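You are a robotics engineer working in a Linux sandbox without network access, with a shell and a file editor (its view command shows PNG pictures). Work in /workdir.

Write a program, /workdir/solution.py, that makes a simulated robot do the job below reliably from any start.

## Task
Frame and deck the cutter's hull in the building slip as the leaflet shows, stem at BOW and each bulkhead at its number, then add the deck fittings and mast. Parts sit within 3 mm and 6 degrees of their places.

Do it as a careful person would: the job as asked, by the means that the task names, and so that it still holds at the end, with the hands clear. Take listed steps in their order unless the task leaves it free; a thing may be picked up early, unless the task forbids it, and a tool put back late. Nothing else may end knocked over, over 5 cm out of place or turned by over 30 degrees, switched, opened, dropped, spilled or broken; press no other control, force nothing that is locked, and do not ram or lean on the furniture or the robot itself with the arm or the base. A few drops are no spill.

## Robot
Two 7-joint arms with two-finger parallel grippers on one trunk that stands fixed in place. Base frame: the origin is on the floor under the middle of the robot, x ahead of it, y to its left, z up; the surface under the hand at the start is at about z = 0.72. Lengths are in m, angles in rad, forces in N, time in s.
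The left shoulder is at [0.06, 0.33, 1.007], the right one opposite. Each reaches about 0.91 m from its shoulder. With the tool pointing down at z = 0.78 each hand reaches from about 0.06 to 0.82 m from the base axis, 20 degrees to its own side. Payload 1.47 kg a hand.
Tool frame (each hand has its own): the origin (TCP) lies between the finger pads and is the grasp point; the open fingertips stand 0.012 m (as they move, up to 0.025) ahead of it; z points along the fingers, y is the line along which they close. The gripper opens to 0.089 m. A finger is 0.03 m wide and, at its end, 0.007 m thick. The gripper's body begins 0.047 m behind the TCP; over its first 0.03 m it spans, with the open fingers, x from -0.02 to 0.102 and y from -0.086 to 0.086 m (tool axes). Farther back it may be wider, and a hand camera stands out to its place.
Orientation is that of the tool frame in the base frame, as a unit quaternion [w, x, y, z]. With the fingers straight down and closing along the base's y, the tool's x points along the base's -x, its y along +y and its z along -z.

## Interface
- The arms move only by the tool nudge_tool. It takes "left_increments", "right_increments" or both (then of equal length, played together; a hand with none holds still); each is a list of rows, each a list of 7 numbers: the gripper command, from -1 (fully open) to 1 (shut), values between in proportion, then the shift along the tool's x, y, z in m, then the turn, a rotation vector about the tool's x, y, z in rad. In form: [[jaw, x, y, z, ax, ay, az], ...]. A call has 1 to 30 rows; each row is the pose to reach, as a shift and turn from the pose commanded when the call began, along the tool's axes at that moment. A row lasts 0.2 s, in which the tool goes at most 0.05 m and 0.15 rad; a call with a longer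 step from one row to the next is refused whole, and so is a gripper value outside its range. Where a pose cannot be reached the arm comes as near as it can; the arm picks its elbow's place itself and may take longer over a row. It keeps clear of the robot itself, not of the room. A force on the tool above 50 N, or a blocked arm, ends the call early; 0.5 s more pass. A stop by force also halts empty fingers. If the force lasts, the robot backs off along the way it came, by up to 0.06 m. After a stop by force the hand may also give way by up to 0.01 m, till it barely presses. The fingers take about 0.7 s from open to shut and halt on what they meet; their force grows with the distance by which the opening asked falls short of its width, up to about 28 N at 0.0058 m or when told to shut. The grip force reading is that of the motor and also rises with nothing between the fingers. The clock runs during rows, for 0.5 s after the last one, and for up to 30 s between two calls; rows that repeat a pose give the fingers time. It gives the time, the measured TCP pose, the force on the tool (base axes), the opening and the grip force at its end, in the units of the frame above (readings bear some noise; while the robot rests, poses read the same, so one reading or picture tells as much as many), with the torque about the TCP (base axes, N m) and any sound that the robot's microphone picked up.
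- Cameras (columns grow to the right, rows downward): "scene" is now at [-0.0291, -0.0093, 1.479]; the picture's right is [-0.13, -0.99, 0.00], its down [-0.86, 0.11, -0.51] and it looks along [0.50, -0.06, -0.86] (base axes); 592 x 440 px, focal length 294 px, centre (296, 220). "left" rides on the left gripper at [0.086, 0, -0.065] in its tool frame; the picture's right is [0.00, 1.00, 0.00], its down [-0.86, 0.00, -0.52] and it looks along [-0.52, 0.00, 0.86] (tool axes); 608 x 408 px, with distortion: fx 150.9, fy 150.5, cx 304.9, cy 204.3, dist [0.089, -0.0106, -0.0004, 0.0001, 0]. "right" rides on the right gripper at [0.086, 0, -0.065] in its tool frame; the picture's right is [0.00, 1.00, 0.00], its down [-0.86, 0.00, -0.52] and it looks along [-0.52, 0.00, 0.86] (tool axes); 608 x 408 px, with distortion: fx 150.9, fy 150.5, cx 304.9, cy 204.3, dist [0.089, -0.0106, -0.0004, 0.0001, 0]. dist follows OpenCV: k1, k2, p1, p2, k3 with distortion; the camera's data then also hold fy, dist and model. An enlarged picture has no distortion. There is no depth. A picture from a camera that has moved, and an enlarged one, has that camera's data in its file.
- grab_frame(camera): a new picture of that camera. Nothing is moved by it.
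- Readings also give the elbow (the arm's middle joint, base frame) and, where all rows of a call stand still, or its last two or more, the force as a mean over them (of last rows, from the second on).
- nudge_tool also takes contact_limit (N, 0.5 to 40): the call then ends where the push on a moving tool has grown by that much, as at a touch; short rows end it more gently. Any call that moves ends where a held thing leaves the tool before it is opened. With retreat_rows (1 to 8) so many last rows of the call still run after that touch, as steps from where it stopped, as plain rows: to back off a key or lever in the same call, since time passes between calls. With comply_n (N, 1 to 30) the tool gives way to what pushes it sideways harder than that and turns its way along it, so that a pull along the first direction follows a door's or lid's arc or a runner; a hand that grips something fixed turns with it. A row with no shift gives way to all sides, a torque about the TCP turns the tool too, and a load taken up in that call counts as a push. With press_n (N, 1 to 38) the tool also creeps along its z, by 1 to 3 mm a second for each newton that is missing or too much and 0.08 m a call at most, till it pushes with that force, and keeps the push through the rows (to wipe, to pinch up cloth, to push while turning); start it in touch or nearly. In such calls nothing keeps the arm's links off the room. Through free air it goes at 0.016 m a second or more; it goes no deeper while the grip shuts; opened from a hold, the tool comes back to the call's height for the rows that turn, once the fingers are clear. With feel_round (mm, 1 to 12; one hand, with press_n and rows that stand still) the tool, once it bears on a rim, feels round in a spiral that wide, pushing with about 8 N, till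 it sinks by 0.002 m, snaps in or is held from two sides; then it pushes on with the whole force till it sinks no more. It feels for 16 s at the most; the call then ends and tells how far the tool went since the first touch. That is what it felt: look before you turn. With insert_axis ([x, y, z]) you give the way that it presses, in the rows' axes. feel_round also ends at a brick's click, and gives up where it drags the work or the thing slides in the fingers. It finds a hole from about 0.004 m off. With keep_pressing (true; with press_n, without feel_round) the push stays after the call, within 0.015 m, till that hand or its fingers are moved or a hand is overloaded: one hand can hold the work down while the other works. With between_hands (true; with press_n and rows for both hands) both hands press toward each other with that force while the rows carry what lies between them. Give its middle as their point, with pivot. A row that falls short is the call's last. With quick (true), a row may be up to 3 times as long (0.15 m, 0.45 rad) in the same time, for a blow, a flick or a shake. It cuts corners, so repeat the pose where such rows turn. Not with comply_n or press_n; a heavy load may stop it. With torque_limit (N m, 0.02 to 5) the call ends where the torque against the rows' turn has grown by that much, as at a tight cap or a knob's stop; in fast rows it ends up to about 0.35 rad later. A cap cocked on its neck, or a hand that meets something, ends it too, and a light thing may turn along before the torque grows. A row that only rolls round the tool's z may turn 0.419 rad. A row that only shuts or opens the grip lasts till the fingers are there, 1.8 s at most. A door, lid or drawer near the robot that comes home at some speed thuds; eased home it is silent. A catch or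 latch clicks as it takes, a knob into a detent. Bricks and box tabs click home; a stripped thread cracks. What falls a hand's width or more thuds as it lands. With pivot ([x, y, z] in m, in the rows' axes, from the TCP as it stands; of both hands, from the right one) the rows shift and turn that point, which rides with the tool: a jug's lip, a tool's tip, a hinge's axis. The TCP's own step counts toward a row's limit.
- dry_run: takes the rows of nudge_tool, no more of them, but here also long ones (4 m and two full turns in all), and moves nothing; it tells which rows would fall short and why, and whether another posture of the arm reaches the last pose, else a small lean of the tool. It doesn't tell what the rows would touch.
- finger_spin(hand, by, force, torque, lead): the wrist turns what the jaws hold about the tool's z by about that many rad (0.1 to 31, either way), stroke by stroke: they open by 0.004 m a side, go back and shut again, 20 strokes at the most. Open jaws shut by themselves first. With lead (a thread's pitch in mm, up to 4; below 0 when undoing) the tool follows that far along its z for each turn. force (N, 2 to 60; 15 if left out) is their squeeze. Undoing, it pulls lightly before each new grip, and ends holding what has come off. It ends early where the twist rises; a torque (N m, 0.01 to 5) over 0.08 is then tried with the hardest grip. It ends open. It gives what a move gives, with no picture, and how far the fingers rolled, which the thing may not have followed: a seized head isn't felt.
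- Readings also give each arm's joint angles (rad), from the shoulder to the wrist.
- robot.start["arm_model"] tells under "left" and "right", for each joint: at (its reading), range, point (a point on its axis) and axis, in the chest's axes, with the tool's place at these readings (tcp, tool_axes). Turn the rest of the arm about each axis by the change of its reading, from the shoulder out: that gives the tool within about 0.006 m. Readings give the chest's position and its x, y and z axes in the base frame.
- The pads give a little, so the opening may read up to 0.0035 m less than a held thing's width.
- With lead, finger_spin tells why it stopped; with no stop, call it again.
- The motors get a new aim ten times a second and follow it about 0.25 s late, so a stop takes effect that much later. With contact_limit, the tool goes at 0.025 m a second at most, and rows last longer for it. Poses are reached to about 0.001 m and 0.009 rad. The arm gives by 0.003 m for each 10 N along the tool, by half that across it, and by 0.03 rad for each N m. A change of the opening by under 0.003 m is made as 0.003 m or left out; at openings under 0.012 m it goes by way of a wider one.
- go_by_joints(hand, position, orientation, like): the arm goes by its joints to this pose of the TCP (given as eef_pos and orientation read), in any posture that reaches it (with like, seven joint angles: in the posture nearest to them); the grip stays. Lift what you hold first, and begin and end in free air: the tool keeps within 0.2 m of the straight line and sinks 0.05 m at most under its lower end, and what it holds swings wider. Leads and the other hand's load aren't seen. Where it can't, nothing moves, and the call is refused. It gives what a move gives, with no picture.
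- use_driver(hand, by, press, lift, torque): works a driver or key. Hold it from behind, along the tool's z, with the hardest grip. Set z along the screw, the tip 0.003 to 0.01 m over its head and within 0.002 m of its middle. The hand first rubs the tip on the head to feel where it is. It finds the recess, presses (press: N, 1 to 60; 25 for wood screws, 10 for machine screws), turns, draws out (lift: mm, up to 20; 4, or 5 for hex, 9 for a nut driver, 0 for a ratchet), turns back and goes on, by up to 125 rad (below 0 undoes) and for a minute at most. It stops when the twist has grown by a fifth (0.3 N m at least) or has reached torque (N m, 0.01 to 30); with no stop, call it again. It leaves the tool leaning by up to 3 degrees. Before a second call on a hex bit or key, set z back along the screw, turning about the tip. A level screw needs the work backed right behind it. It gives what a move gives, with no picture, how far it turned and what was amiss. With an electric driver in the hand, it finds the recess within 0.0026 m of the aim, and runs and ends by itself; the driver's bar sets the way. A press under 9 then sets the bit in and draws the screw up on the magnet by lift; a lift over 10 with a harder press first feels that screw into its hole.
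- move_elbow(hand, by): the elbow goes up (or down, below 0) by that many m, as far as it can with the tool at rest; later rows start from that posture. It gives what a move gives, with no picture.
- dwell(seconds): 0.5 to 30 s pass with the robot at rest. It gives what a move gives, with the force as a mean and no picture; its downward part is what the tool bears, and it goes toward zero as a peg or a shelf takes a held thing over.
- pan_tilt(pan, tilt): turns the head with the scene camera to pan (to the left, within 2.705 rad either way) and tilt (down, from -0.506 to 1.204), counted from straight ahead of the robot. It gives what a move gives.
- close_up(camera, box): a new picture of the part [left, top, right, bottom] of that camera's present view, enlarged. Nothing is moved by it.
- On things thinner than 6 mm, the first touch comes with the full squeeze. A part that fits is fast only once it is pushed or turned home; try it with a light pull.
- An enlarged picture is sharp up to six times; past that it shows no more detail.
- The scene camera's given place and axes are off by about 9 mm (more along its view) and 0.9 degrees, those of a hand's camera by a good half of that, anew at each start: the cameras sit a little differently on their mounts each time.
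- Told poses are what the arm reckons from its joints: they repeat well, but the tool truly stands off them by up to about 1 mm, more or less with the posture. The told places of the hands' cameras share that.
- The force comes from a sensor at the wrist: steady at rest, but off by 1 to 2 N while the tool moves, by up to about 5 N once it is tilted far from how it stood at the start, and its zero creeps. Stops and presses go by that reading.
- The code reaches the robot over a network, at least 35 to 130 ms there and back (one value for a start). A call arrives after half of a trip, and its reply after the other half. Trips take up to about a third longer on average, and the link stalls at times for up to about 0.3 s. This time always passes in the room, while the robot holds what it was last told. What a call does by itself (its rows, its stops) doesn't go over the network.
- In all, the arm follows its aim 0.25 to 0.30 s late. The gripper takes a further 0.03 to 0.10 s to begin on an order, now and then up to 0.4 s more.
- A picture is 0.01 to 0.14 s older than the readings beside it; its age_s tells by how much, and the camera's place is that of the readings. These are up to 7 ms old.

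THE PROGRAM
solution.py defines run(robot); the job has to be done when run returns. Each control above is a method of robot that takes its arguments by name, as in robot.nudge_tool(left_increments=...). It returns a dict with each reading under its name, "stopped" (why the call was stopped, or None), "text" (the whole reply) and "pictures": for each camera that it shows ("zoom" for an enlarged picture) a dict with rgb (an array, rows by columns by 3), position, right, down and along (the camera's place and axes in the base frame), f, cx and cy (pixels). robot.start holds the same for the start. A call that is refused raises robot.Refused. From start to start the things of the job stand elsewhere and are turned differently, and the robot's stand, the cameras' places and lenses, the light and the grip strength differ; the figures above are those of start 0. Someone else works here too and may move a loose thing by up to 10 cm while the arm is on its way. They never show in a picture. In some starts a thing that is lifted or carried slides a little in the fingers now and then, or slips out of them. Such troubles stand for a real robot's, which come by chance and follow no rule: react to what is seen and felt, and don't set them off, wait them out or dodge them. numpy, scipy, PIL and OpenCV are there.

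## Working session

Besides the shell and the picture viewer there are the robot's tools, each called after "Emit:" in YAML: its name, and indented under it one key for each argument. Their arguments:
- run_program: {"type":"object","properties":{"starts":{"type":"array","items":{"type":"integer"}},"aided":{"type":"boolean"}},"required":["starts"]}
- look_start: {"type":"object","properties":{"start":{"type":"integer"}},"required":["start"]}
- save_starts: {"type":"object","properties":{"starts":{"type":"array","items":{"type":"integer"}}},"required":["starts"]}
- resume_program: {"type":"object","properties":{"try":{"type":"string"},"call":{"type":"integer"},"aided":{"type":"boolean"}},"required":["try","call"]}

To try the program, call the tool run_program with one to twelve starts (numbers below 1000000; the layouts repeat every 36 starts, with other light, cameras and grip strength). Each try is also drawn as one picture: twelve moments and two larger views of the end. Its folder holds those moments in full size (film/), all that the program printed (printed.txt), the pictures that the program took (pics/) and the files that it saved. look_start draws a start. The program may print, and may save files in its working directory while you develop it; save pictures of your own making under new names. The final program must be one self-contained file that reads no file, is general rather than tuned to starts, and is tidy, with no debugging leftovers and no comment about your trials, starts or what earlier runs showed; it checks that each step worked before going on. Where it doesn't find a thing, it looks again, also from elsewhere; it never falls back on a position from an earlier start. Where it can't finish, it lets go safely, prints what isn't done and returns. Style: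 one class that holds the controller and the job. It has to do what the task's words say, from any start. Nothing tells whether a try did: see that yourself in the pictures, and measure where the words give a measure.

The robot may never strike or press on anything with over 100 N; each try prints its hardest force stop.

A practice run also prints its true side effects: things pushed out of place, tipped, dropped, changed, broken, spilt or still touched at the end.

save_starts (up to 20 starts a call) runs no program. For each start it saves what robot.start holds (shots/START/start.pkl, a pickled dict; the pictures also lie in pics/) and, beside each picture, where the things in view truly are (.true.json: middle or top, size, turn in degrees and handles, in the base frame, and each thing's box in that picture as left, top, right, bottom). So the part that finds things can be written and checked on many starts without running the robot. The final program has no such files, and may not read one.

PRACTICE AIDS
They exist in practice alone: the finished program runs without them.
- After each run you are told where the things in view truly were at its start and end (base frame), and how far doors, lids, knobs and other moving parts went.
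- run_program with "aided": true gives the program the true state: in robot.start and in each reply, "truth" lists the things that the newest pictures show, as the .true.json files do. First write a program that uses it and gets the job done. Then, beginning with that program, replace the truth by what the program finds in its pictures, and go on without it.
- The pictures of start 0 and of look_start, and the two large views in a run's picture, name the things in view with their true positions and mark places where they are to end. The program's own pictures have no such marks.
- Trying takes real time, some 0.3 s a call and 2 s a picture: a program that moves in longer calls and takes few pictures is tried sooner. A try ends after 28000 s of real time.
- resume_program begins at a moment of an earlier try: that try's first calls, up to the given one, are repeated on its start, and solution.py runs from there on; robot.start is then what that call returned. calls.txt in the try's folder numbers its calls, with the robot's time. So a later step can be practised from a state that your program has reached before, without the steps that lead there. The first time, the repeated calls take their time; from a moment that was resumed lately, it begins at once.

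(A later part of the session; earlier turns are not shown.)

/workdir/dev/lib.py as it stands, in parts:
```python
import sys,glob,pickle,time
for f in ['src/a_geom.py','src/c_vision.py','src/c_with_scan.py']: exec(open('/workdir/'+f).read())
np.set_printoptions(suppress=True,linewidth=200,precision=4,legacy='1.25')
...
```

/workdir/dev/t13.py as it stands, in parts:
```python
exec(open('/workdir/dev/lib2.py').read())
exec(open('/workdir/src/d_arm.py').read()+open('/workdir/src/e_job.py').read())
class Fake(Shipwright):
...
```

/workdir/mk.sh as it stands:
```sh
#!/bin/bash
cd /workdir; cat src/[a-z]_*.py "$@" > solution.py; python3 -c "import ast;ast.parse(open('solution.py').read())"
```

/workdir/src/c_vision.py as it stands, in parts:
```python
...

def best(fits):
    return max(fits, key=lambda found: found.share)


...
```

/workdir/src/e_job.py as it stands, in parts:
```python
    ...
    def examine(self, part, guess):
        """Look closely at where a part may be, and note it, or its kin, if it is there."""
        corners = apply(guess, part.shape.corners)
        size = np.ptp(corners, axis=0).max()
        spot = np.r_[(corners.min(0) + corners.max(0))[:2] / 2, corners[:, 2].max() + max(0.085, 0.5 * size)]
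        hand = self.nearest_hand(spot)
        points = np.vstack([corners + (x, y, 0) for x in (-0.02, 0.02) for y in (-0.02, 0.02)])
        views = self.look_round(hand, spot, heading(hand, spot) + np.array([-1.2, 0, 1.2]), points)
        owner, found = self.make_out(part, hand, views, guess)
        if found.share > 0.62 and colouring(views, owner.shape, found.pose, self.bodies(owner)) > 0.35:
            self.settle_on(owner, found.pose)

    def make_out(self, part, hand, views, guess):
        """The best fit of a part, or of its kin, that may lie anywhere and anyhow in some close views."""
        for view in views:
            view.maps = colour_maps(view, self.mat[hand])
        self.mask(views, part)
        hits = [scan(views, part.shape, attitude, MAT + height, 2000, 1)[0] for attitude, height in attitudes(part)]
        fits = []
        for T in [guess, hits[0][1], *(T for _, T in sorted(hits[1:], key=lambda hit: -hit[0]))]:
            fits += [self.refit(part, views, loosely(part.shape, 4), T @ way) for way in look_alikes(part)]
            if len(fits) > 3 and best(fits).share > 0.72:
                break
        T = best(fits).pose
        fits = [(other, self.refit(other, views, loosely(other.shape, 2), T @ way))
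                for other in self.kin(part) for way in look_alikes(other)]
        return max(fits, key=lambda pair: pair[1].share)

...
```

View /workdir/start0/pics/000_scene.png

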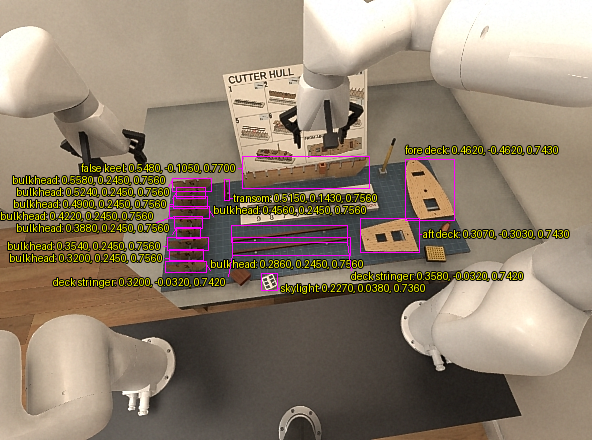

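View /workdir/pics/leaf.png

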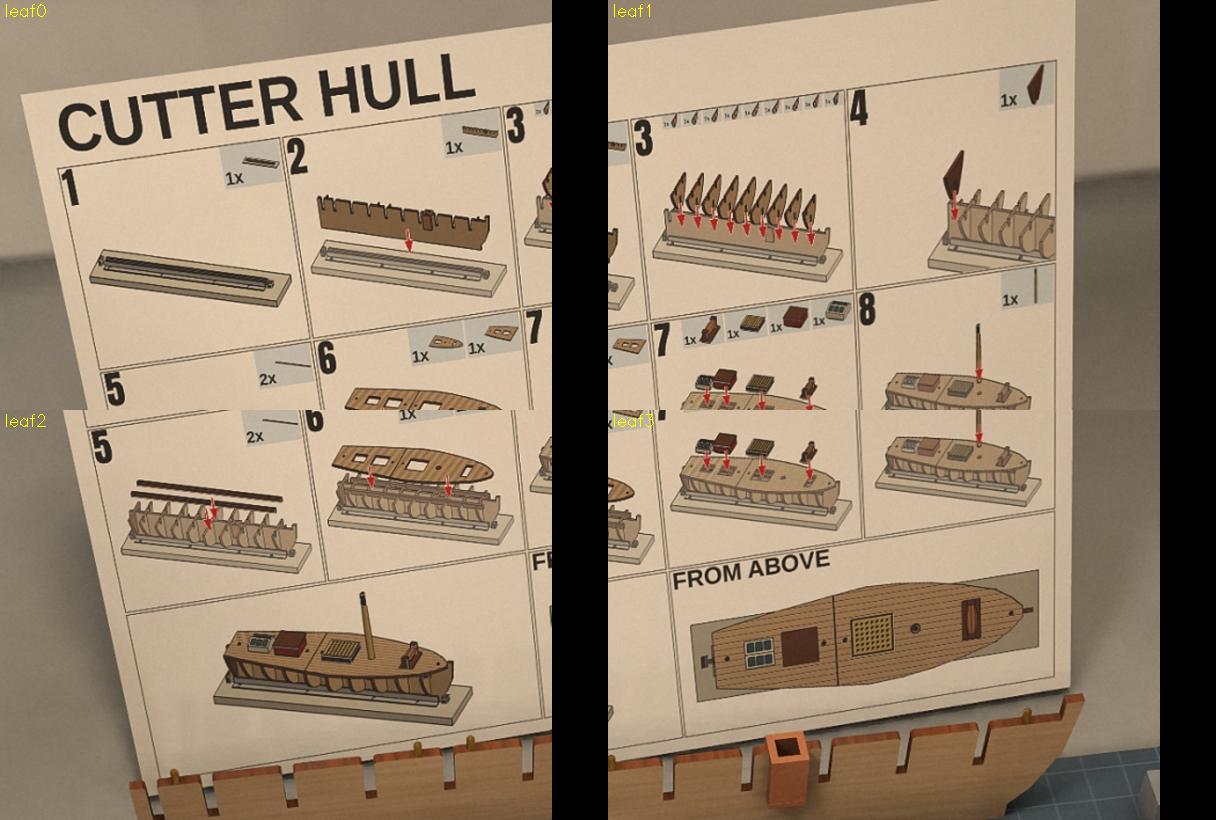

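```bash
cd /workdir && ls runs/014_start0 | head -30; ls runs/014_start0/film; cat runs/014_start0/log.txt | tail -60 | cut -c1-200
```

```text
calls.txt
film
film.png
fits.pkl
log.txt
pics
printed.txt
solution.py
state0265.pkl
state0353.pkl
state0384.pkl
v001.pkl
v002.pkl
v003.pkl
v004.pkl
v005.pkl
v006.pkl
v007.pkl
v008.pkl
v009.pkl
v010.pkl
v011.pkl
v012.pkl
v013.pkl
v014.pkl
v015.pkl
v016.pkl
v017.pkl
v018.pkl
v019.pkl
00_0s.png
01_42s.png
02_101s.png
03_179s.png
04_261s.png
05_378s.png
06_593s.png
07_824s.png
08_1014s.png
09_1192s.png
10_1467s.png
11_1638s.png
 363  631.8    fit bulkhead 1 v[86, 87] d [-0.07 -0.18 -1.50 | -0.37 0.21 0.21] sh 0.78/0.71 n 421 sd 0.02 0.02 0.04 0.07 0.06 0.05
 366  637.1    creep left 0.59 F [ 0.5 -0.4 -0.3] w 15.6
 368  641.5    creep left 0.57 F [ 0.3 -0.5 -0.8] w 4.7
 372  648.1    fit bulkhead 1 v[88] d [0.16 -0.14 0.28 | 0.01 -0.11 0.26] sh 0.87/0.87 n 114 sd 0.02 0.08 0.12 0.15 0.25 0.05
 372  648.1    fit keel v[88] d [-0.31 0.86 -0.33 | 0.42 0.01 0.27] sh 0.88/0.88 n 417 sd 0.13 0.19 0.24 0.13 0.13 0.05
 376  657.5    creep left 0.42 F [ 0.4 -0.8 -0.3] w 4.7
 384  669.1    fit keel v[89, 90] d [-0.02 0.65 -0.49 | 0.30 -0.15 0.29] sh 0.95/0.95 n 333 sd 0.07 0.13 0.18 0.06 0.07 0.03
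 384  669.1    fit bulkhead 1 v[89, 90] d [-0.00 -0.22 -0.22 | -0.07 0.20 -0.28] sh 0.87/0.83 n 407 sd 0.02 0.02 0.04 0.06 0.05 0.04
 384  669.1 CHECK bulkhead 1 True [-0.00 -0.22 -0.22 | -0.07 0.20 -0.28]
 384  669.1 ===== bulkhead 2
 386  669.1 PLAN bulkhead 2 right hold [-0.00 26.00 4.63 | 127.28 127.28 0.00] final True leans 2 0 cpu 0.6
 392  678.2    fit bulkhead 2 v[91, 92] d [4.04 4.61 3.98 | 0.59 -0.99 -0.75] sh 0.28/0.20 n 443 sd 0.03 0.04 0.06 0.09 0.07 0.05
 392  678.2 !! the bulkhead 2 is not where it was.
 405  697.4 make_out bulkhead 2 v[93, 94, 95] [503.31 125.23 778.41 | 11.56 21.24 -76.90] tilt 22 sh 0.38/0.32
 427  732.6 make_out bulkhead 2 v[97, 98, 99] [505.00 139.30 788.71 | -4.33 4.84 -84.35] tilt 6 sh 0.27/0.23
 438  751.1 make_out bulkhead 2 v[100, 101, 102] [501.64 143.05 783.13 | -0.99 -1.09 -90.12] tilt 1 sh 0.41/0.34
 447  767.8 make_out bulkhead 2 v[103, 104, 105] [523.88 142.66 783.63 | 1.61 -1.07 -90.46] tilt 2 sh 0.37/0.31
 498  836.4 make_out bulkhead 2 v[114, 115, 116] [525.24 142.77 782.42 | -0.03 0.45 90.07] tilt 0 sh 0.38/0.30
 507  852.5 make_out bulkhead 2 v[117, 118, 119] [503.09 142.86 782.53 | -0.53 0.72 -90.20] tilt 1 sh 0.47/0.40
 507  852.5 !! the bulkhead 2 was not found.
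 561  926.8 make_out bulkhead 2 v[128, 129, 130] [503.85 142.09 784.14 | -2.59 1.82 -88.80] tilt 3 sh 0.35/0.29
 571  944.4 make_out bulkhead 2 v[131, 132, 133] [522.85 142.80 783.28 | 0.42 -1.14 89.84] tilt 1 sh 0.43/0.31
 616 1007.8 make_out bulkhead 2 v[142, 143, 144] [503.54 142.34 784.20 | -2.76 0.76 -89.22] tilt 3 sh 0.35/0.26
 627 1025.6 make_out bulkhead 2 v[145, 146, 147] [501.92 142.98 783.10 | -1.60 -0.72 -90.24] tilt 2 sh 0.44/0.38
 636 1042.0 make_out bulkhead 2 v[148, 149, 150] [532.85 183.53 782.33 | -0.10 -12.96 19.69] tilt 13 sh 0.29/0.23
 681 1105.6 make_out bulkhead 2 v[159, 160, 161] [501.90 142.79 783.08 | -2.01 -0.57 -90.15] tilt 2 sh 0.39/0.33
 690 1122.5 make_out bulkhead 2 v[162, 163, 164] [502.05 142.93 782.97 | -1.54 -0.99 -90.26] tilt 2 sh 0.42/0.34
 690 1122.5 !! the bulkhead 2 was not found.
 733 1185.1 make_out bulkhead 2 v[173, 174, 175] [504.17 142.86 783.05 | -1.00 0.03 -90.19] tilt 1 sh 0.35/0.33
 742 1201.6 make_out bulkhead 2 v[176, 177, 178] [501.84 142.78 782.84 | -1.50 -0.83 -90.20] tilt 2 sh 0.43/0.38
 786 1263.6 make_out bulkhead 2 v[187, 188, 189] [526.45 142.73 782.60 | 0.62 1.04 89.94] tilt 1 sh 0.37/0.34
 798 1282.9 make_out bulkhead 2 v[190, 191, 192] [525.48 142.66 783.55 | 0.20 -3.28 -90.29] tilt 3 sh 0.38/0.29
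 842 1344.8 make_out bulkhead 2 v[201, 202, 203] [526.21 142.72 782.33 | 0.58 0.93 89.79] tilt 1 sh 0.37/0.33
 853 1362.7 make_out bulkhead 2 v[204, 205, 206] [527.42 142.74 782.99 | -1.26 -2.21 -90.01] tilt 2 sh 0.41/0.32
 853 1362.7 !! the bulkhead 2 was not found.
 900 1429.0 make_out bulkhead 2 v[215, 216, 217] [503.33 142.86 783.04 | 2.06 -1.95 89.54] tilt 3 sh 0.36/0.30
 909 1444.9 make_out bulkhead 2 v[218, 219, 220] [503.01 142.91 782.80 | -2.49 -1.44 -90.34] tilt 3 sh 0.40/0.29
 918 1461.2 make_out bulkhead 2 v[221, 222, 223] [532.95 183.14 784.01 | -2.05 5.61 -1.97] tilt 6 sh 0.34/0.29
 971 1532.8 make_out bulkhead 2 v[232, 233, 234] [526.08 142.87 782.58 | 0.43 0.76 90.16] tilt 1 sh 0.41/0.37
 980 1549.0 make_out bulkhead 2 v[235, 236, 237] [527.30 142.69 783.13 | 2.42 -2.32 89.61] tilt 3 sh 0.43/0.37
1030 1618.0 make_out bulkhead 2 v[246, 247, 248] [503.56 142.88 783.09 | 3.06 3.05 -90.45] tilt 4 sh 0.37/0.32
1039 1634.4 make_out bulkhead 2 v[249, 250, 251] [501.61 142.89 783.11 | -0.57 1.59 89.75] tilt 2 sh 0.43/0.38
1039 1634.4 !! the bulkhead 2 was not found.
1040 1638.4 !! Traceback (most recent call last):
  File "solution.py", line 1452, in run
    try: main(w)
         ~~~~^^^
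  File "solution.py", line 1455, in main
    def main(w): w.build()
                 ~~~~~~~^^
  File "solution.py", line 1362, in build
    self.install(part)
    ~~~~~~~~~~~~^^^^^^
  File "solution.py", line 1436, in install
    s.say('=====', part.name); s.dump(); Shipwright.install(s, part)
                                         ~~~~~~~~~~~~~~~~~~^^^^^^^^^
  File "solution.py", line 1357, in install
    raise Setback(f"the {part.name} could not be fitted")
<run_path>.Setback: the bulkhead 2 could not be fitted
```

```bash
cd /workdir && python3 - <<'E'
import re
p='src/c_vision.py'; s=open(p).read()
s=s.replace('''def best(fits):
    return max(fits, key=lambda found: found.share)
''','''def merit(found):
    """The share of a fit, which counts for less where little of the model shows."""
    return found.share * min(1.0, found.count / 160)


def best(fits, key=lambda found: found.share):
    return max(fits, key=key)
''')
open(p,'w').write(s)
p='src/e_job.py'; s=open(p).read()
s=s.replace('if found.share > 0.62 and colouring','if merit(found) > 0.62 and colouring')
s=s.replace('if len(fits) > 3 and best(fits).share > 0.72:','if len(fits) > 3 and max(map(merit, fits)) > 0.72:')
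s=s.replace('T = best(fits).pose\n','T = best(fits, merit).pose\n')
s=s.replace('return max(fits, key=lambda pair: pair[1].share)','return max(fits, key=lambda pair: merit(pair[1]))')
open(p,'w').write(s)
E
./mk.sh dev/log.py; python3 -m pyflakes solution.py 2>/dev/null | head
```

```text
(no output)
```

Emit:
run_program:
  starts: [0,15,8,29]
  aided: true

```text
start 0: the program ran to its end; ended at 1076 s after 702 calls; force stops 0; side effects: none; picture: runs/015_start0/film.png
truly, at the start (base frame, m): false keel middle [0.548, -0.105, 0.77], turned -90.0 degrees; bulkhead middle [0.388, 0.245, 0.756], turned 0.0 degrees; bulkhead middle [0.524, 0.245, 0.756], turned 0.0 degrees; bulkhead middle [0.286, 0.245, 0.756], turned 0.0 degrees; bulkhead middle [0.456, 0.245, 0.756], turned 0.0 degrees; bulkhead middle [0.558, 0.245, 0.756], turned 0.0 degrees; bulkhead middle [0.354, 0.245, 0.756], turned 0.0 degrees; bulkhead middle [0.49, 0.245, 0.756], turned 0.0 degrees; bulkhead middle [0.32, 0.245, 0.756], turned 0.0 degrees; bulkhead middle [0.422, 0.245, 0.756], turned 0.0 degrees; transom middle [0.515, 0.143, 0.756], turned -90.0 degrees; deck stringer middle [0.358, -0.032, 0.742], turned -90.0 degrees; deck stringer middle [0.32, -0.032, 0.742], turned -90.0 degrees; aft deck middle [0.307, -0.303, 0.743], turned -90.0 degrees; fore deck middle [0.462, -0.462, 0.743], turned 0.0 degrees; skylight middle [0.227, 0.038, 0.736], turned 18.0 degrees
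truly, at the end (base frame, m): false keel middle [0.45, -0.105, 0.786], turned -90.0 degrees; bulkhead middle [0.449, -0.253, 0.788], turned -90.0 degrees; bulkhead middle [0.449, -0.214, 0.788], turned -90.0 degrees; bulkhead middle [0.449, -0.176, 0.788], turned -90.0 degrees; bulkhead middle [0.449, -0.138, 0.788], turned -90.0 degrees; bulkhead middle [0.449, -0.101, 0.788], turned -90.0 degrees; bulkhead middle [0.449, -0.062, 0.788], turned -90.0 degrees; bulkhead middle [0.449, -0.025, 0.788], turned -90.0 degrees; bulkhead middle [0.449, 0.013, 0.788], turned -90.0 degrees; bulkhead middle [0.449, 0.052, 0.788], turned -90.0 degrees; transom middle [0.45, 0.077, 0.788], turned -90.0 degrees; deck stringer middle [0.358, -0.032, 0.742], turned -90.0 degrees; deck stringer middle [0.469, -0.091, 0.81], turned -90.0 degrees; aft deck middle [0.307, -0.303, 0.743], turned -90.0 degrees; fore deck middle [0.462, -0.462, 0.743], turned 0.0 degrees; skylight middle [0.226, 0.038, 0.736], turned 17.0 degrees
there is no way to take the starboard stringer. there is no way to take the starboard stringer. there is no way to take the starboard stringer. there is no way to take the starboard stringer. there is no way to take the starboard stringer. GAVE UP the starboard stringer could not be fitted
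done 12 calls 702 time 1075.5 cpu 121

start 15: the program ran to its end; ended at 1010 s after 630 calls; force stops 0; side effects: none; picture: runs/015_start15/film.png
truly, at the start (base frame, m): false keel middle [0.748, -0.155, 0.77], turned -90.0 degrees; bulkhead middle [0.588, 0.195, 0.756], turned 0.0 degrees; bulkhead middle [0.724, 0.195, 0.756], turned 0.0 degrees; bulkhead middle [0.486, 0.195, 0.756], turned 0.0 degrees; bulkhead middle [0.656, 0.195, 0.756], turned 0.0 degrees; bulkhead middle [0.758, 0.195, 0.756], turned 0.0 degrees; bulkhead middle [0.554, 0.195, 0.756], turned 0.0 degrees; bulkhead middle [0.69, 0.195, 0.756], turned 0.0 degrees; bulkhead middle [0.52, 0.195, 0.756], turned 0.0 degrees; bulkhead middle [0.622, 0.195, 0.756], turned 0.0 degrees; transom middle [0.715, 0.093, 0.756], turned -90.0 degrees; deck stringer middle [0.558, -0.082, 0.742], turned -90.0 degrees; deck stringer middle [0.52, -0.082, 0.742], turned -90.0 degrees; aft deck middle [0.507, -0.353, 0.743], turned -90.0 degrees; fore deck middle [0.662, -0.512, 0.743], turned 0.0 degrees; skylight middle [0.467, 0.091, 0.74], turned -105.0 degrees
truly, at the end (base frame, m): false keel middle [0.65, -0.155, 0.786], turned -90.0 degrees; bulkhead middle [0.65, -0.302, 0.788], turned -91.0 degrees; bulkhead middle [0.65, 0.028, 0.788], turned -90.0 degrees; bulkhead middle [0.486, 0.195, 0.756], turned 0.0 degrees; bulkhead middle [0.656, 0.195, 0.756], turned 0.0 degrees; bulkhead middle [0.758, 0.195, 0.756], turned 0.0 degrees; bulkhead middle [0.554, 0.195, 0.756], turned 0.0 degrees; bulkhead middle [0.69, 0.195, 0.756], turned 0.0 degrees; bulkhead middle [0.52, 0.195, 0.756], turned 0.0 degrees; bulkhead middle [0.622, 0.195, 0.756], turned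 0.0 degrees; transom middle [0.715, 0.093, 0.756], turned -90.0 degrees; deck stringer middle [0.558, -0.082, 0.742], turned -90.0 degrees; deck stringer middle [0.52, -0.082, 0.742], turned -90.0 degrees; aft deck middle [0.507, -0.353, 0.743], turned -90.0 degrees; fore deck middle [0.662, -0.512, 0.743], turned 0.0 degrees; skylight middle [0.467, 0.091, 0.74], turned -105.0 degrees
the bulkhead 2 slipped from the fingers. the bulkhead 2 was not found. the bulkhead 2 was not found. the bulkhead 2 was not found. GAVE UP the bulkhead 2 could not be fitted
done 2 calls 630 time 1010.0 cpu 142

start 8: the program ran to its end; ended at 1210 s after 777 calls; force stops 0; side effects: none; picture: runs/015_start8/film.png
truly, at the start (base frame, m): false keel middle [0.598, -0.155, 0.77], turned -90.0 degrees; bulkhead middle [0.438, 0.195, 0.756], turned 0.0 degrees; bulkhead middle [0.574, 0.195, 0.756], turned 0.0 degrees; bulkhead middle [0.336, 0.195, 0.756], turned 0.0 degrees; bulkhead middle [0.506, 0.195, 0.756], turned 0.0 degrees; bulkhead middle [0.608, 0.195, 0.756], turned 0.0 degrees; bulkhead middle [0.404, 0.195, 0.756], turned 0.0 degrees; bulkhead middle [0.54, 0.195, 0.756], turned 0.0 degrees; bulkhead middle [0.37, 0.195, 0.756], turned 0.0 degrees; bulkhead middle [0.472, 0.195, 0.756], turned 0.0 degrees; transom middle [0.565, 0.093, 0.756], turned -90.0 degrees; deck stringer middle [0.408, -0.082, 0.742], turned -90.0 degrees; deck stringer middle [0.37, -0.082, 0.742], turned -90.0 degrees; aft deck middle [0.357, -0.353, 0.743], turned -90.0 degrees; fore deck middle [0.512, -0.512, 0.743], turned 0.0 degrees; skylight middle [0.278, 0.132, 0.736], turned -22.0 degrees
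truly, at the end (base frame, m): false keel middle [0.5, -0.154, 0.786], turned -90.0 degrees; bulkhead middle [0.5, -0.301, 0.788], turned -90.0 degrees; bulkhead middle [0.5, -0.263, 0.788], turned -90.0 degrees; bulkhead middle [0.5, -0.225, 0.788], turned -90.0 degrees; bulkhead middle [0.5, -0.187, 0.788], turned -90.0 degrees; bulkhead middle [0.5, -0.149, 0.788], turned -90.0 degrees; bulkhead middle [0.5, -0.111, 0.788], turned -89.0 degrees; bulkhead middle [0.5, -0.073, 0.788], turned -88.0 degrees; bulkhead middle [0.5, -0.035, 0.788], turned -88.0 degrees; bulkhead middle [0.499, 0.003, 0.788], turned -89.0 degrees; transom middle [0.5, 0.029, 0.788], turned -90.0 degrees; deck stringer middle [0.408, -0.082, 0.742], turned -90.0 degrees; deck stringer middle [0.52, -0.139, 0.81], turned -90.0 degrees; aft deck middle [0.357, -0.353, 0.743], turned -90.0 degrees; fore deck middle [0.512, -0.512, 0.743], turned 0.0 degrees; skylight middle [0.277, 0.132, 0.736], turned -20.0 degrees
there is no way to take the starboard stringer. there is no way to take the starboard stringer. there is no way to take the starboard stringer. there is no way to take the starboard stringer. there is no way to take the starboard stringer. GAVE UP the starboard stringer could not be fitted
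done 12 calls 777 time 1209.8 cpu 138

start 29: the program ran to its end; ended at 1151 s after 735 calls; force stops 0; side effects: none; picture: runs/015_start29/film.png
truly, at the start (base frame, m): false keel middle [0.598, -0.255, 0.77], turned -90.0 degrees; bulkhead middle [0.438, 0.095, 0.756], turned 0.0 degrees; bulkhead middle [0.574, 0.095, 0.756], turned 0.0 degrees; bulkhead middle [0.336, 0.095, 0.756], turned 0.0 degrees; bulkhead middle [0.506, 0.095, 0.756], turned 0.0 degrees; bulkhead middle [0.608, 0.095, 0.756], turned 0.0 degrees; bulkhead middle [0.404, 0.095, 0.756], turned 0.0 degrees; bulkhead middle [0.54, 0.095, 0.756], turned 0.0 degrees; bulkhead middle [0.37, 0.095, 0.756], turned 0.0 degrees; bulkhead middle [0.472, 0.095, 0.756], turned 0.0 degrees; transom middle [0.565, -0.007, 0.756], turned -90.0 degrees; deck stringer middle [0.408, -0.182, 0.742], turned -90.0 degrees; deck stringer middle [0.37, -0.182, 0.742], turned -90.0 degrees; aft deck middle [0.357, -0.453, 0.743], turned -90.0 degrees; fore deck middle [0.512, -0.612, 0.743], turned 0.0 degrees; skylight middle [0.333, -0.066, 0.74], turned 21.0 degrees
truly, at the end (base frame, m): false keel middle [0.5, -0.255, 0.786], turned -90.0 degrees; bulkhead middle [0.5, -0.402, 0.788], turned -90.0 degrees; bulkhead middle [0.5, -0.363, 0.788], turned -90.0 degrees; bulkhead middle [0.5, -0.326, 0.788], turned -90.0 degrees; bulkhead middle [0.5, -0.287, 0.788], turned -90.0 degrees; bulkhead middle [0.5, -0.249, 0.788], turned -90.0 degrees; bulkhead middle [0.5, -0.211, 0.788], turned -90.0 degrees; bulkhead middle [0.5, -0.173, 0.788], turned -90.0 degrees; bulkhead middle [0.5, -0.135, 0.788], turned -90.0 degrees; bulkhead middle [0.5, -0.097, 0.788], turned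 -90.0 degrees; transom middle [0.5, -0.071, 0.788], turned -90.0 degrees; deck stringer middle [0.408, -0.182, 0.742], turned -90.0 degrees; deck stringer middle [0.52, -0.239, 0.81], turned -90.0 degrees; aft deck middle [0.357, -0.453, 0.743], turned -90.0 degrees; fore deck middle [0.512, -0.612, 0.743], turned 0.0 degrees; skylight middle [0.333, -0.066, 0.74], turned 21.0 degrees
there is no way to take the starboard stringer. there is no way to take the starboard stringer. there is no way to take the starboard stringer. there is no way to take the starboard stringer. there is no way to take the starboard stringer. GAVE UP the starboard stringer could not be fitted
done 12 calls 735 time 1150.7 cpu 138
```

```bash
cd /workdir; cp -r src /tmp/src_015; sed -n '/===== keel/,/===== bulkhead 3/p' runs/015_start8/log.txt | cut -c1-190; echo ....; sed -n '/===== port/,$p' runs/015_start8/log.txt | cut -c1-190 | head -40
```

```text
 157  292.8 ===== keel
 161  304.4 PLAN keel right hold [10.00 -0.00 66.63 | 0.00 180.00 0.00] final True leans 0 0 cpu 0.1
 168  314.6    fit keel v[40, 41] d [0.52 0.17 0.69 | 0.28 -0.16 0.23] sh 0.93/0.92 n 940 sd 0.07 0.14 0.08 0.13 0.08 0.04
 171  320.0    creep left 0.67 F [-0.2  0.  -0.3] w 24.8
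 173  323.9    creep left 0.59 F [-0.1 -0.2 -1. ] w 4.8
 182  337.1    fit slip v[42] d [0.53 -0.47 0.12 | 0.60 0.01 -0.05] sh 0.89/0.89 n 210 sd 0.25 0.09 0.43 0.53 0.20 0.05
 183  337.1    fit slip v[43] d [-0.36 0.88 -1.18 | -0.08 -0.06 0.07] sh 0.86/0.86 n 441 sd 0.18 0.20 0.20 0.15 0.09 0.10
 183  337.1    fit keel v[42, 43] d [-0.20 -0.34 1.67 | -0.14 0.19 -0.01] sh 0.92/0.90 n 659 sd 0.11 0.25 0.15 0.21 0.07 0.04
 183  337.1    fit keel v[42, 43] d [-0.22 -0.36 1.73 | -0.17 0.21 -0.01] sh 0.92/0.90 n 656 sd 0.11 0.25 0.15 0.21 0.07 0.04
 187  341.9    fit slip v[44] d [0.55 -0.37 0.08 | -0.59 -0.11 0.05] sh 0.95/0.94 n 143 sd 0.18 0.09 0.34 0.32 0.19 0.06
 188  341.9    fit slip v[45] d [-0.55 0.42 -1.41 | 0.19 0.01 -0.01] sh 0.85/0.85 n 385 sd 0.16 0.18 0.19 0.17 0.09 0.09
 188  341.9    fit keel v[44, 45] d [-0.16 0.17 0.19 | -0.02 -0.10 0.09] sh 0.87/0.83 n 880 sd 0.10 0.26 0.10 0.23 0.05 0.04
 188  341.9    fit keel v[44, 45] d [-0.16 0.18 0.19 | -0.00 -0.10 0.09] sh 0.87/0.83 n 878 sd 0.10 0.26 0.10 0.23 0.05 0.04
 193  349.8    creep left 1.58 F [-0.8 -0.1  2.3] w 5.3
 207  372.8    fit slip v[46, 47] d [0.29 -0.45 0.34 | -0.36 -0.04 0.03] sh 0.90/0.88 n 632 sd 0.19 0.07 0.15 0.38 0.07 0.04
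 207  372.8    fit keel v[46, 47] d [0.48 -0.09 0.32 | 0.22 0.03 -0.02] sh 0.90/0.81 n 1074 sd 0.08 0.27 0.12 0.24 0.07 0.04
 207  372.8 CHECK keel True [0.48 -0.09 0.32 | 0.22 0.03 -0.02]
 207  372.8 ===== bulkhead 1
 209  372.8 PLAN bulkhead 1 right hold [-0.00 26.00 4.63 | 127.28 127.28 0.00] final True leans 0 0 cpu 0.6
 215  382.5    fit bulkhead 1 v[48, 49] d [-0.41 -0.20 -0.90 | -0.15 0.34 -0.18] sh 0.77/0.79 n 460 sd 0.02 0.03 0.05 0.07 0.07 0.04
 218  388.0    creep left 0.57 F [-0.3 -0.4 -0.2] w 16.3
 220  392.7    creep left 0.27 F [-0.5 -0.5  0.1] w 5.3
 228  407.5    fit keel v[50] d [0.28 -0.40 0.14 | -0.20 -0.02 0.06] sh 0.93/0.92 n 463 sd 0.12 0.23 0.21 0.17 0.11 0.07
 229  407.5    fit keel v[51] d [-0.19 0.13 -0.88 | -0.03 -0.06 -0.03] sh 0.86/0.87 n 306 sd 0.83 0.19 0.95 0.10 0.15 0.04
 229  407.5    fit bulkhead 1 v[50, 51] d [-0.07 -0.48 0.91 | 3.17 0.07 0.43] sh 0.92/0.89 n 267 sd 0.04 0.05 0.05 0.08 0.13 0.09
 229  407.5    fit bulkhead 1 v[50, 51] d [-0.07 -0.49 0.91 | 3.18 0.07 0.42] sh 0.92/0.90 n 267 sd 0.04 0.05 0.05 0.09 0.13 0.09
 234  412.6    fit keel v[52] d [0.43 -0.40 0.06 | -0.19 -0.02 0.09] sh 0.91/0.91 n 415 sd 0.10 0.22 0.18 0.16 0.09 0.08
 235  412.6    fit keel v[53] d [-0.18 0.10 -0.99 | -0.02 -0.09 -0.07] sh 0.82/0.82 n 285 sd 0.81 0.19 0.93 0.10 0.15 0.04
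 235  412.6    fit bulkhead 1 v[52, 53] d [-0.01 -0.06 -0.06 | 0.09 0.29 0.12] sh 0.89/0.86 n 268 sd 0.04 0.05 0.05 0.08 0.13 0.09
 235  412.6    fit bulkhead 1 v[52, 53] d [-0.01 -0.06 -0.06 | 0.09 0.29 0.12] sh 0.89/0.86 n 268 sd 0.04 0.05 0.05 0.08 0.13 0.09
 243  427.1    creep left 1.33 F [ 0.9 -0.6  2. ] w 4.8
 255  446.9    fit keel v[54, 55] d [-0.06 -0.22 0.11 | -0.06 0.01 0.01] sh 0.94/0.91 n 411 sd 0.06 0.18 0.15 0.09 0.06 0.04
 255  446.9    fit bulkhead 1 v[54, 55] d [0.02 0.16 -0.03 | -0.29 0.05 -0.21] sh 0.86/0.84 n 396 sd 0.02 0.03 0.05 0.07 0.08 0.04
 255  446.9 CHECK bulkhead 1 True [0.02 0.16 -0.03 | -0.29 0.05 -0.21]
 255  446.9 ===== bulkhead 2
 257  446.9 PLAN bulkhead 2 right hold [-0.00 -29.27 4.20 | -119.27 -119.27 -15.70] final True leans 15 15 cpu 0.4
 265  458.7    fit bulkhead 2 v[56, 57] d [-0.48 -0.02 -0.40 | 0.39 -0.03 0.08] sh 0.83/0.83 n 463 sd 0.03 0.02 0.06 0.08 0.06 0.04
 268  464.1    creep left 0.41 F [-0.9  0.  -0.5] w 15.6
 270  468.6    creep left 0.46 F [-0.4  0.2 -0.8] w 5.3
 278  481.9    fit keel v[58] d [-0.07 -0.24 0.26 | -0.24 -0.06 -0.01] sh 0.94/0.92 n 469 sd 0.13 0.18 0.28 0.15 0.14 0.04
 279  481.9    fit keel v[59] d [-0.42 0.05 -1.13 | -0.18 0.03 -0.04] sh 0.88/0.88 n 329 sd 0.66 0.18 0.69 0.13 0.13 0.05
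 279  481.9    fit bulkhead 2 v[58, 59] d [-0.25 -0.48 2.03 | 0.05 0.15 -0.12] sh 0.93/0.90 n 298 sd 0.03 0.04 0.06 0.11 0.16 0.07
 279  481.9    fit bulkhead 2 v[58, 59] d [-0.25 -0.48 2.04 | 0.03 0.16 -0.12] sh 0.93/0.90 n 298 sd 0.03 0.04 0.06 0.11 0.16 0.07
 282  485.3    fit keel v[60] d [0.03 -0.34 -0.11 | -0.17 -0.03 -0.02] sh 0.93/0.92 n 479 sd 0.11 0.16 0.24 0.13 0.12 0.03
 283  485.3    fit keel v[61] d [-0.55 0.17 -0.75 | -0.20 -0.04 -0.02] sh 0.86/0.85 n 322 sd 0.61 0.17 0.64 0.13 0.12 0.05
 283  485.3    fit bulkhead 2 v[60, 61] d [-0.03 0.02 0.08 | -0.11 0.05 -0.09] sh 0.92/0.86 n 298 sd 0.03 0.04 0.06 0.10 0.15 0.07
 283  485.3    fit bulkhead 2 v[60, 61] d [-0.03 0.02 0.08 | -0.11 0.05 -0.09] sh 0.91/0.85 n 298 sd 0.03 0.04 0.06 0.11 0.15 0.07
 291  500.1    STOP right stopped in row 2 (right hand): the force on the tool changed by as much as  F [-0.2  0.1  0.8] w 0.0048
 291  500.1    creep left 1.78 F [-0.2  0.1  0.8] w 4.8
 304  520.7    fit keel v[62, 63] d [-0.23 -0.42 -0.22 | -0.14 -0.00 -0.02] sh 0.92/0.90 n 472 sd 0.10 0.11 0.17 0.08 0.09 0.03
 304  520.7    fit bulkhead 2 v[62, 63] d [0.17 -0.22 0.02 | -0.24 0.08 0.05] sh 0.92/0.92 n 421 sd 0.03 0.03 0.05 0.10 0.05 0.04
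 304  520.7 CHECK bulkhead 2 True [0.17 -0.22 0.02 | -0.24 0.08 0.05]
 304  520.7 ===== bulkhead 3
....
 730 1145.3 ===== port stringer
 732 1145.3 PLAN port stringer left hold [29.30 0.00 18.69 | 180.00 0.00 0.00] final True leans 1 0 cpu 0.1
 741 1156.4    fit port stringer v[136, 137] d [0.00 0.29 -0.64 | -0.85 -0.02 0.20] sh 0.98/0.98 n 131 sd 2.00 0.06 0.16 0.41 0.11 0.04
 744 1161.5    creep left 0.14 F [ 0.5 -0.4  0. ] w 14.0
 746 1164.7    creep left 0.22 F [ 0.4 -0.4 -0.5] w 6.0
 752 1174.1    fit keel v[138] d [-1.31 0.07 -0.47 | -0.54 -0.17 0.09] sh 0.82/0.80 n 205 sd 0.30 0.54 0.60 0.44 0.21 0.07
 753 1174.1    fit keel v[139] d [1.10 -1.05 -0.14 | 0.02 0.04 -0.06] sh 0.93/0.92 n 518 sd 0.24 0.28 0.21 0.18 0.08 0.07
 753 1174.1    fit port stringer v[138, 139] d [-0.86 0.33 0.18 | 1.35 -0.45 0.02] sh 0.92/0.76 n 181 sd 0.09 0.07 0.08 0.48 0.04 0.04
 753 1174.1    fit port stringer v[138, 139] d [-0.92 0.34 0.16 | 1.33 -0.45 0.01] sh 0.92/0.74 n 181 sd 0.09 0.07 0.08 0.48 0.04 0.04
 756 1177.3    fit keel v[140] d [-1.44 0.54 0.04 | -0.15 0.06 0.14] sh 0.88/0.84 n 217 sd 0.26 0.32 0.38 0.28 0.22 0.08
 757 1177.3    fit keel v[141] d [1.07 -1.20 -0.57 | -0.00 -0.10 -0.02] sh 0.91/0.91 n 538 sd 0.21 0.26 0.19 0.18 0.07 0.06
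 757 1177.3    fit port stringer v[140, 141] d [0.23 -0.09 0.52 | 0.69 0.24 0.06] sh 0.92/0.77 n 180 sd 0.08 0.07 0.09 0.46 0.04 0.04
 757 1177.3    fit port stringer v[140, 141] d [0.21 -0.09 0.52 | 0.68 0.24 0.06] sh 0.92/0.77 n 180 sd 0.08 0.07 0.09 0.46 0.04 0.04
 762 1184.3    creep left 0.31 F [0.5 0.  0.2] w 6.0
 772 1201.9    fit keel v[142, 143] d [-1.44 0.72 0.11 | -0.20 0.03 0.05] sh 0.81/0.80 n 619 sd 0.10 0.41 0.16 0.33 0.09 0.06
 772 1201.9    fit port stringer v[142, 143] d [-0.60 -0.62 -0.32 | -1.50 -0.15 0.18] sh 0.89/0.91 n 163 sd 0.25 0.06 0.12 0.62 0.08 0.04
 772 1201.9 CHECK port stringer True [-0.60 -0.62 -0.32 | -1.50 -0.15 0.18]
 772 1201.9 ===== starboard stringer
 772 1201.9 !! there is no way to take the starboard stringer.
 773 1204.4 !! there is no way to take the starboard stringer.
 774 1206.3    SHORT left [0.03 0.96 12.33 | -0.13 -0.03 0.10] [525.99 -167.63 984.09 | 126.54 -126.31 -2.51] [0.63, 1.126, 0.967, 0.414, -0.831, 1.784, -0.592] ['left hand out of reach, app
 774 1206.3 !! there is no way to take the starboard stringer.
 775 1207.4    SHORT left [-1.75 1.24 43.45 | 0.16 0.00 -0.00] [526.44 -167.60 1021.77 | 126.37 -126.37 -2.68] [0.654, 1.127, 0.942, 0.367, -0.819, 1.806, -0.607] ['left hand out of reach, a
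 775 1207.4 !! there is no way to take the starboard stringer.
 776 1208.5    SHORT left [-0.85 1.19 44.44 | 0.08 0.08 0.00] [525.30 -165.60 1028.37 | 126.46 -126.46 -2.50] [0.651, 1.115, 0.935, 0.375, -0.806, 1.808, -0.606] ['left hand out of reach, ap
 776 1208.5 !! there is no way to take the starboard stringer.
 777 1209.8    SHORT left [-1.02 1.05 42.23 | 0.24 0.25 -0.16] [524.23 -164.50 1033.97 | 126.46 -126.46 -2.33] [0.667, 1.107, 0.894, 0.349, -0.771, 1.819, -0.618] ['left hand out of reach, a
 777 1209.8 !! GAVE UP the starboard stringer could not be fitted
```

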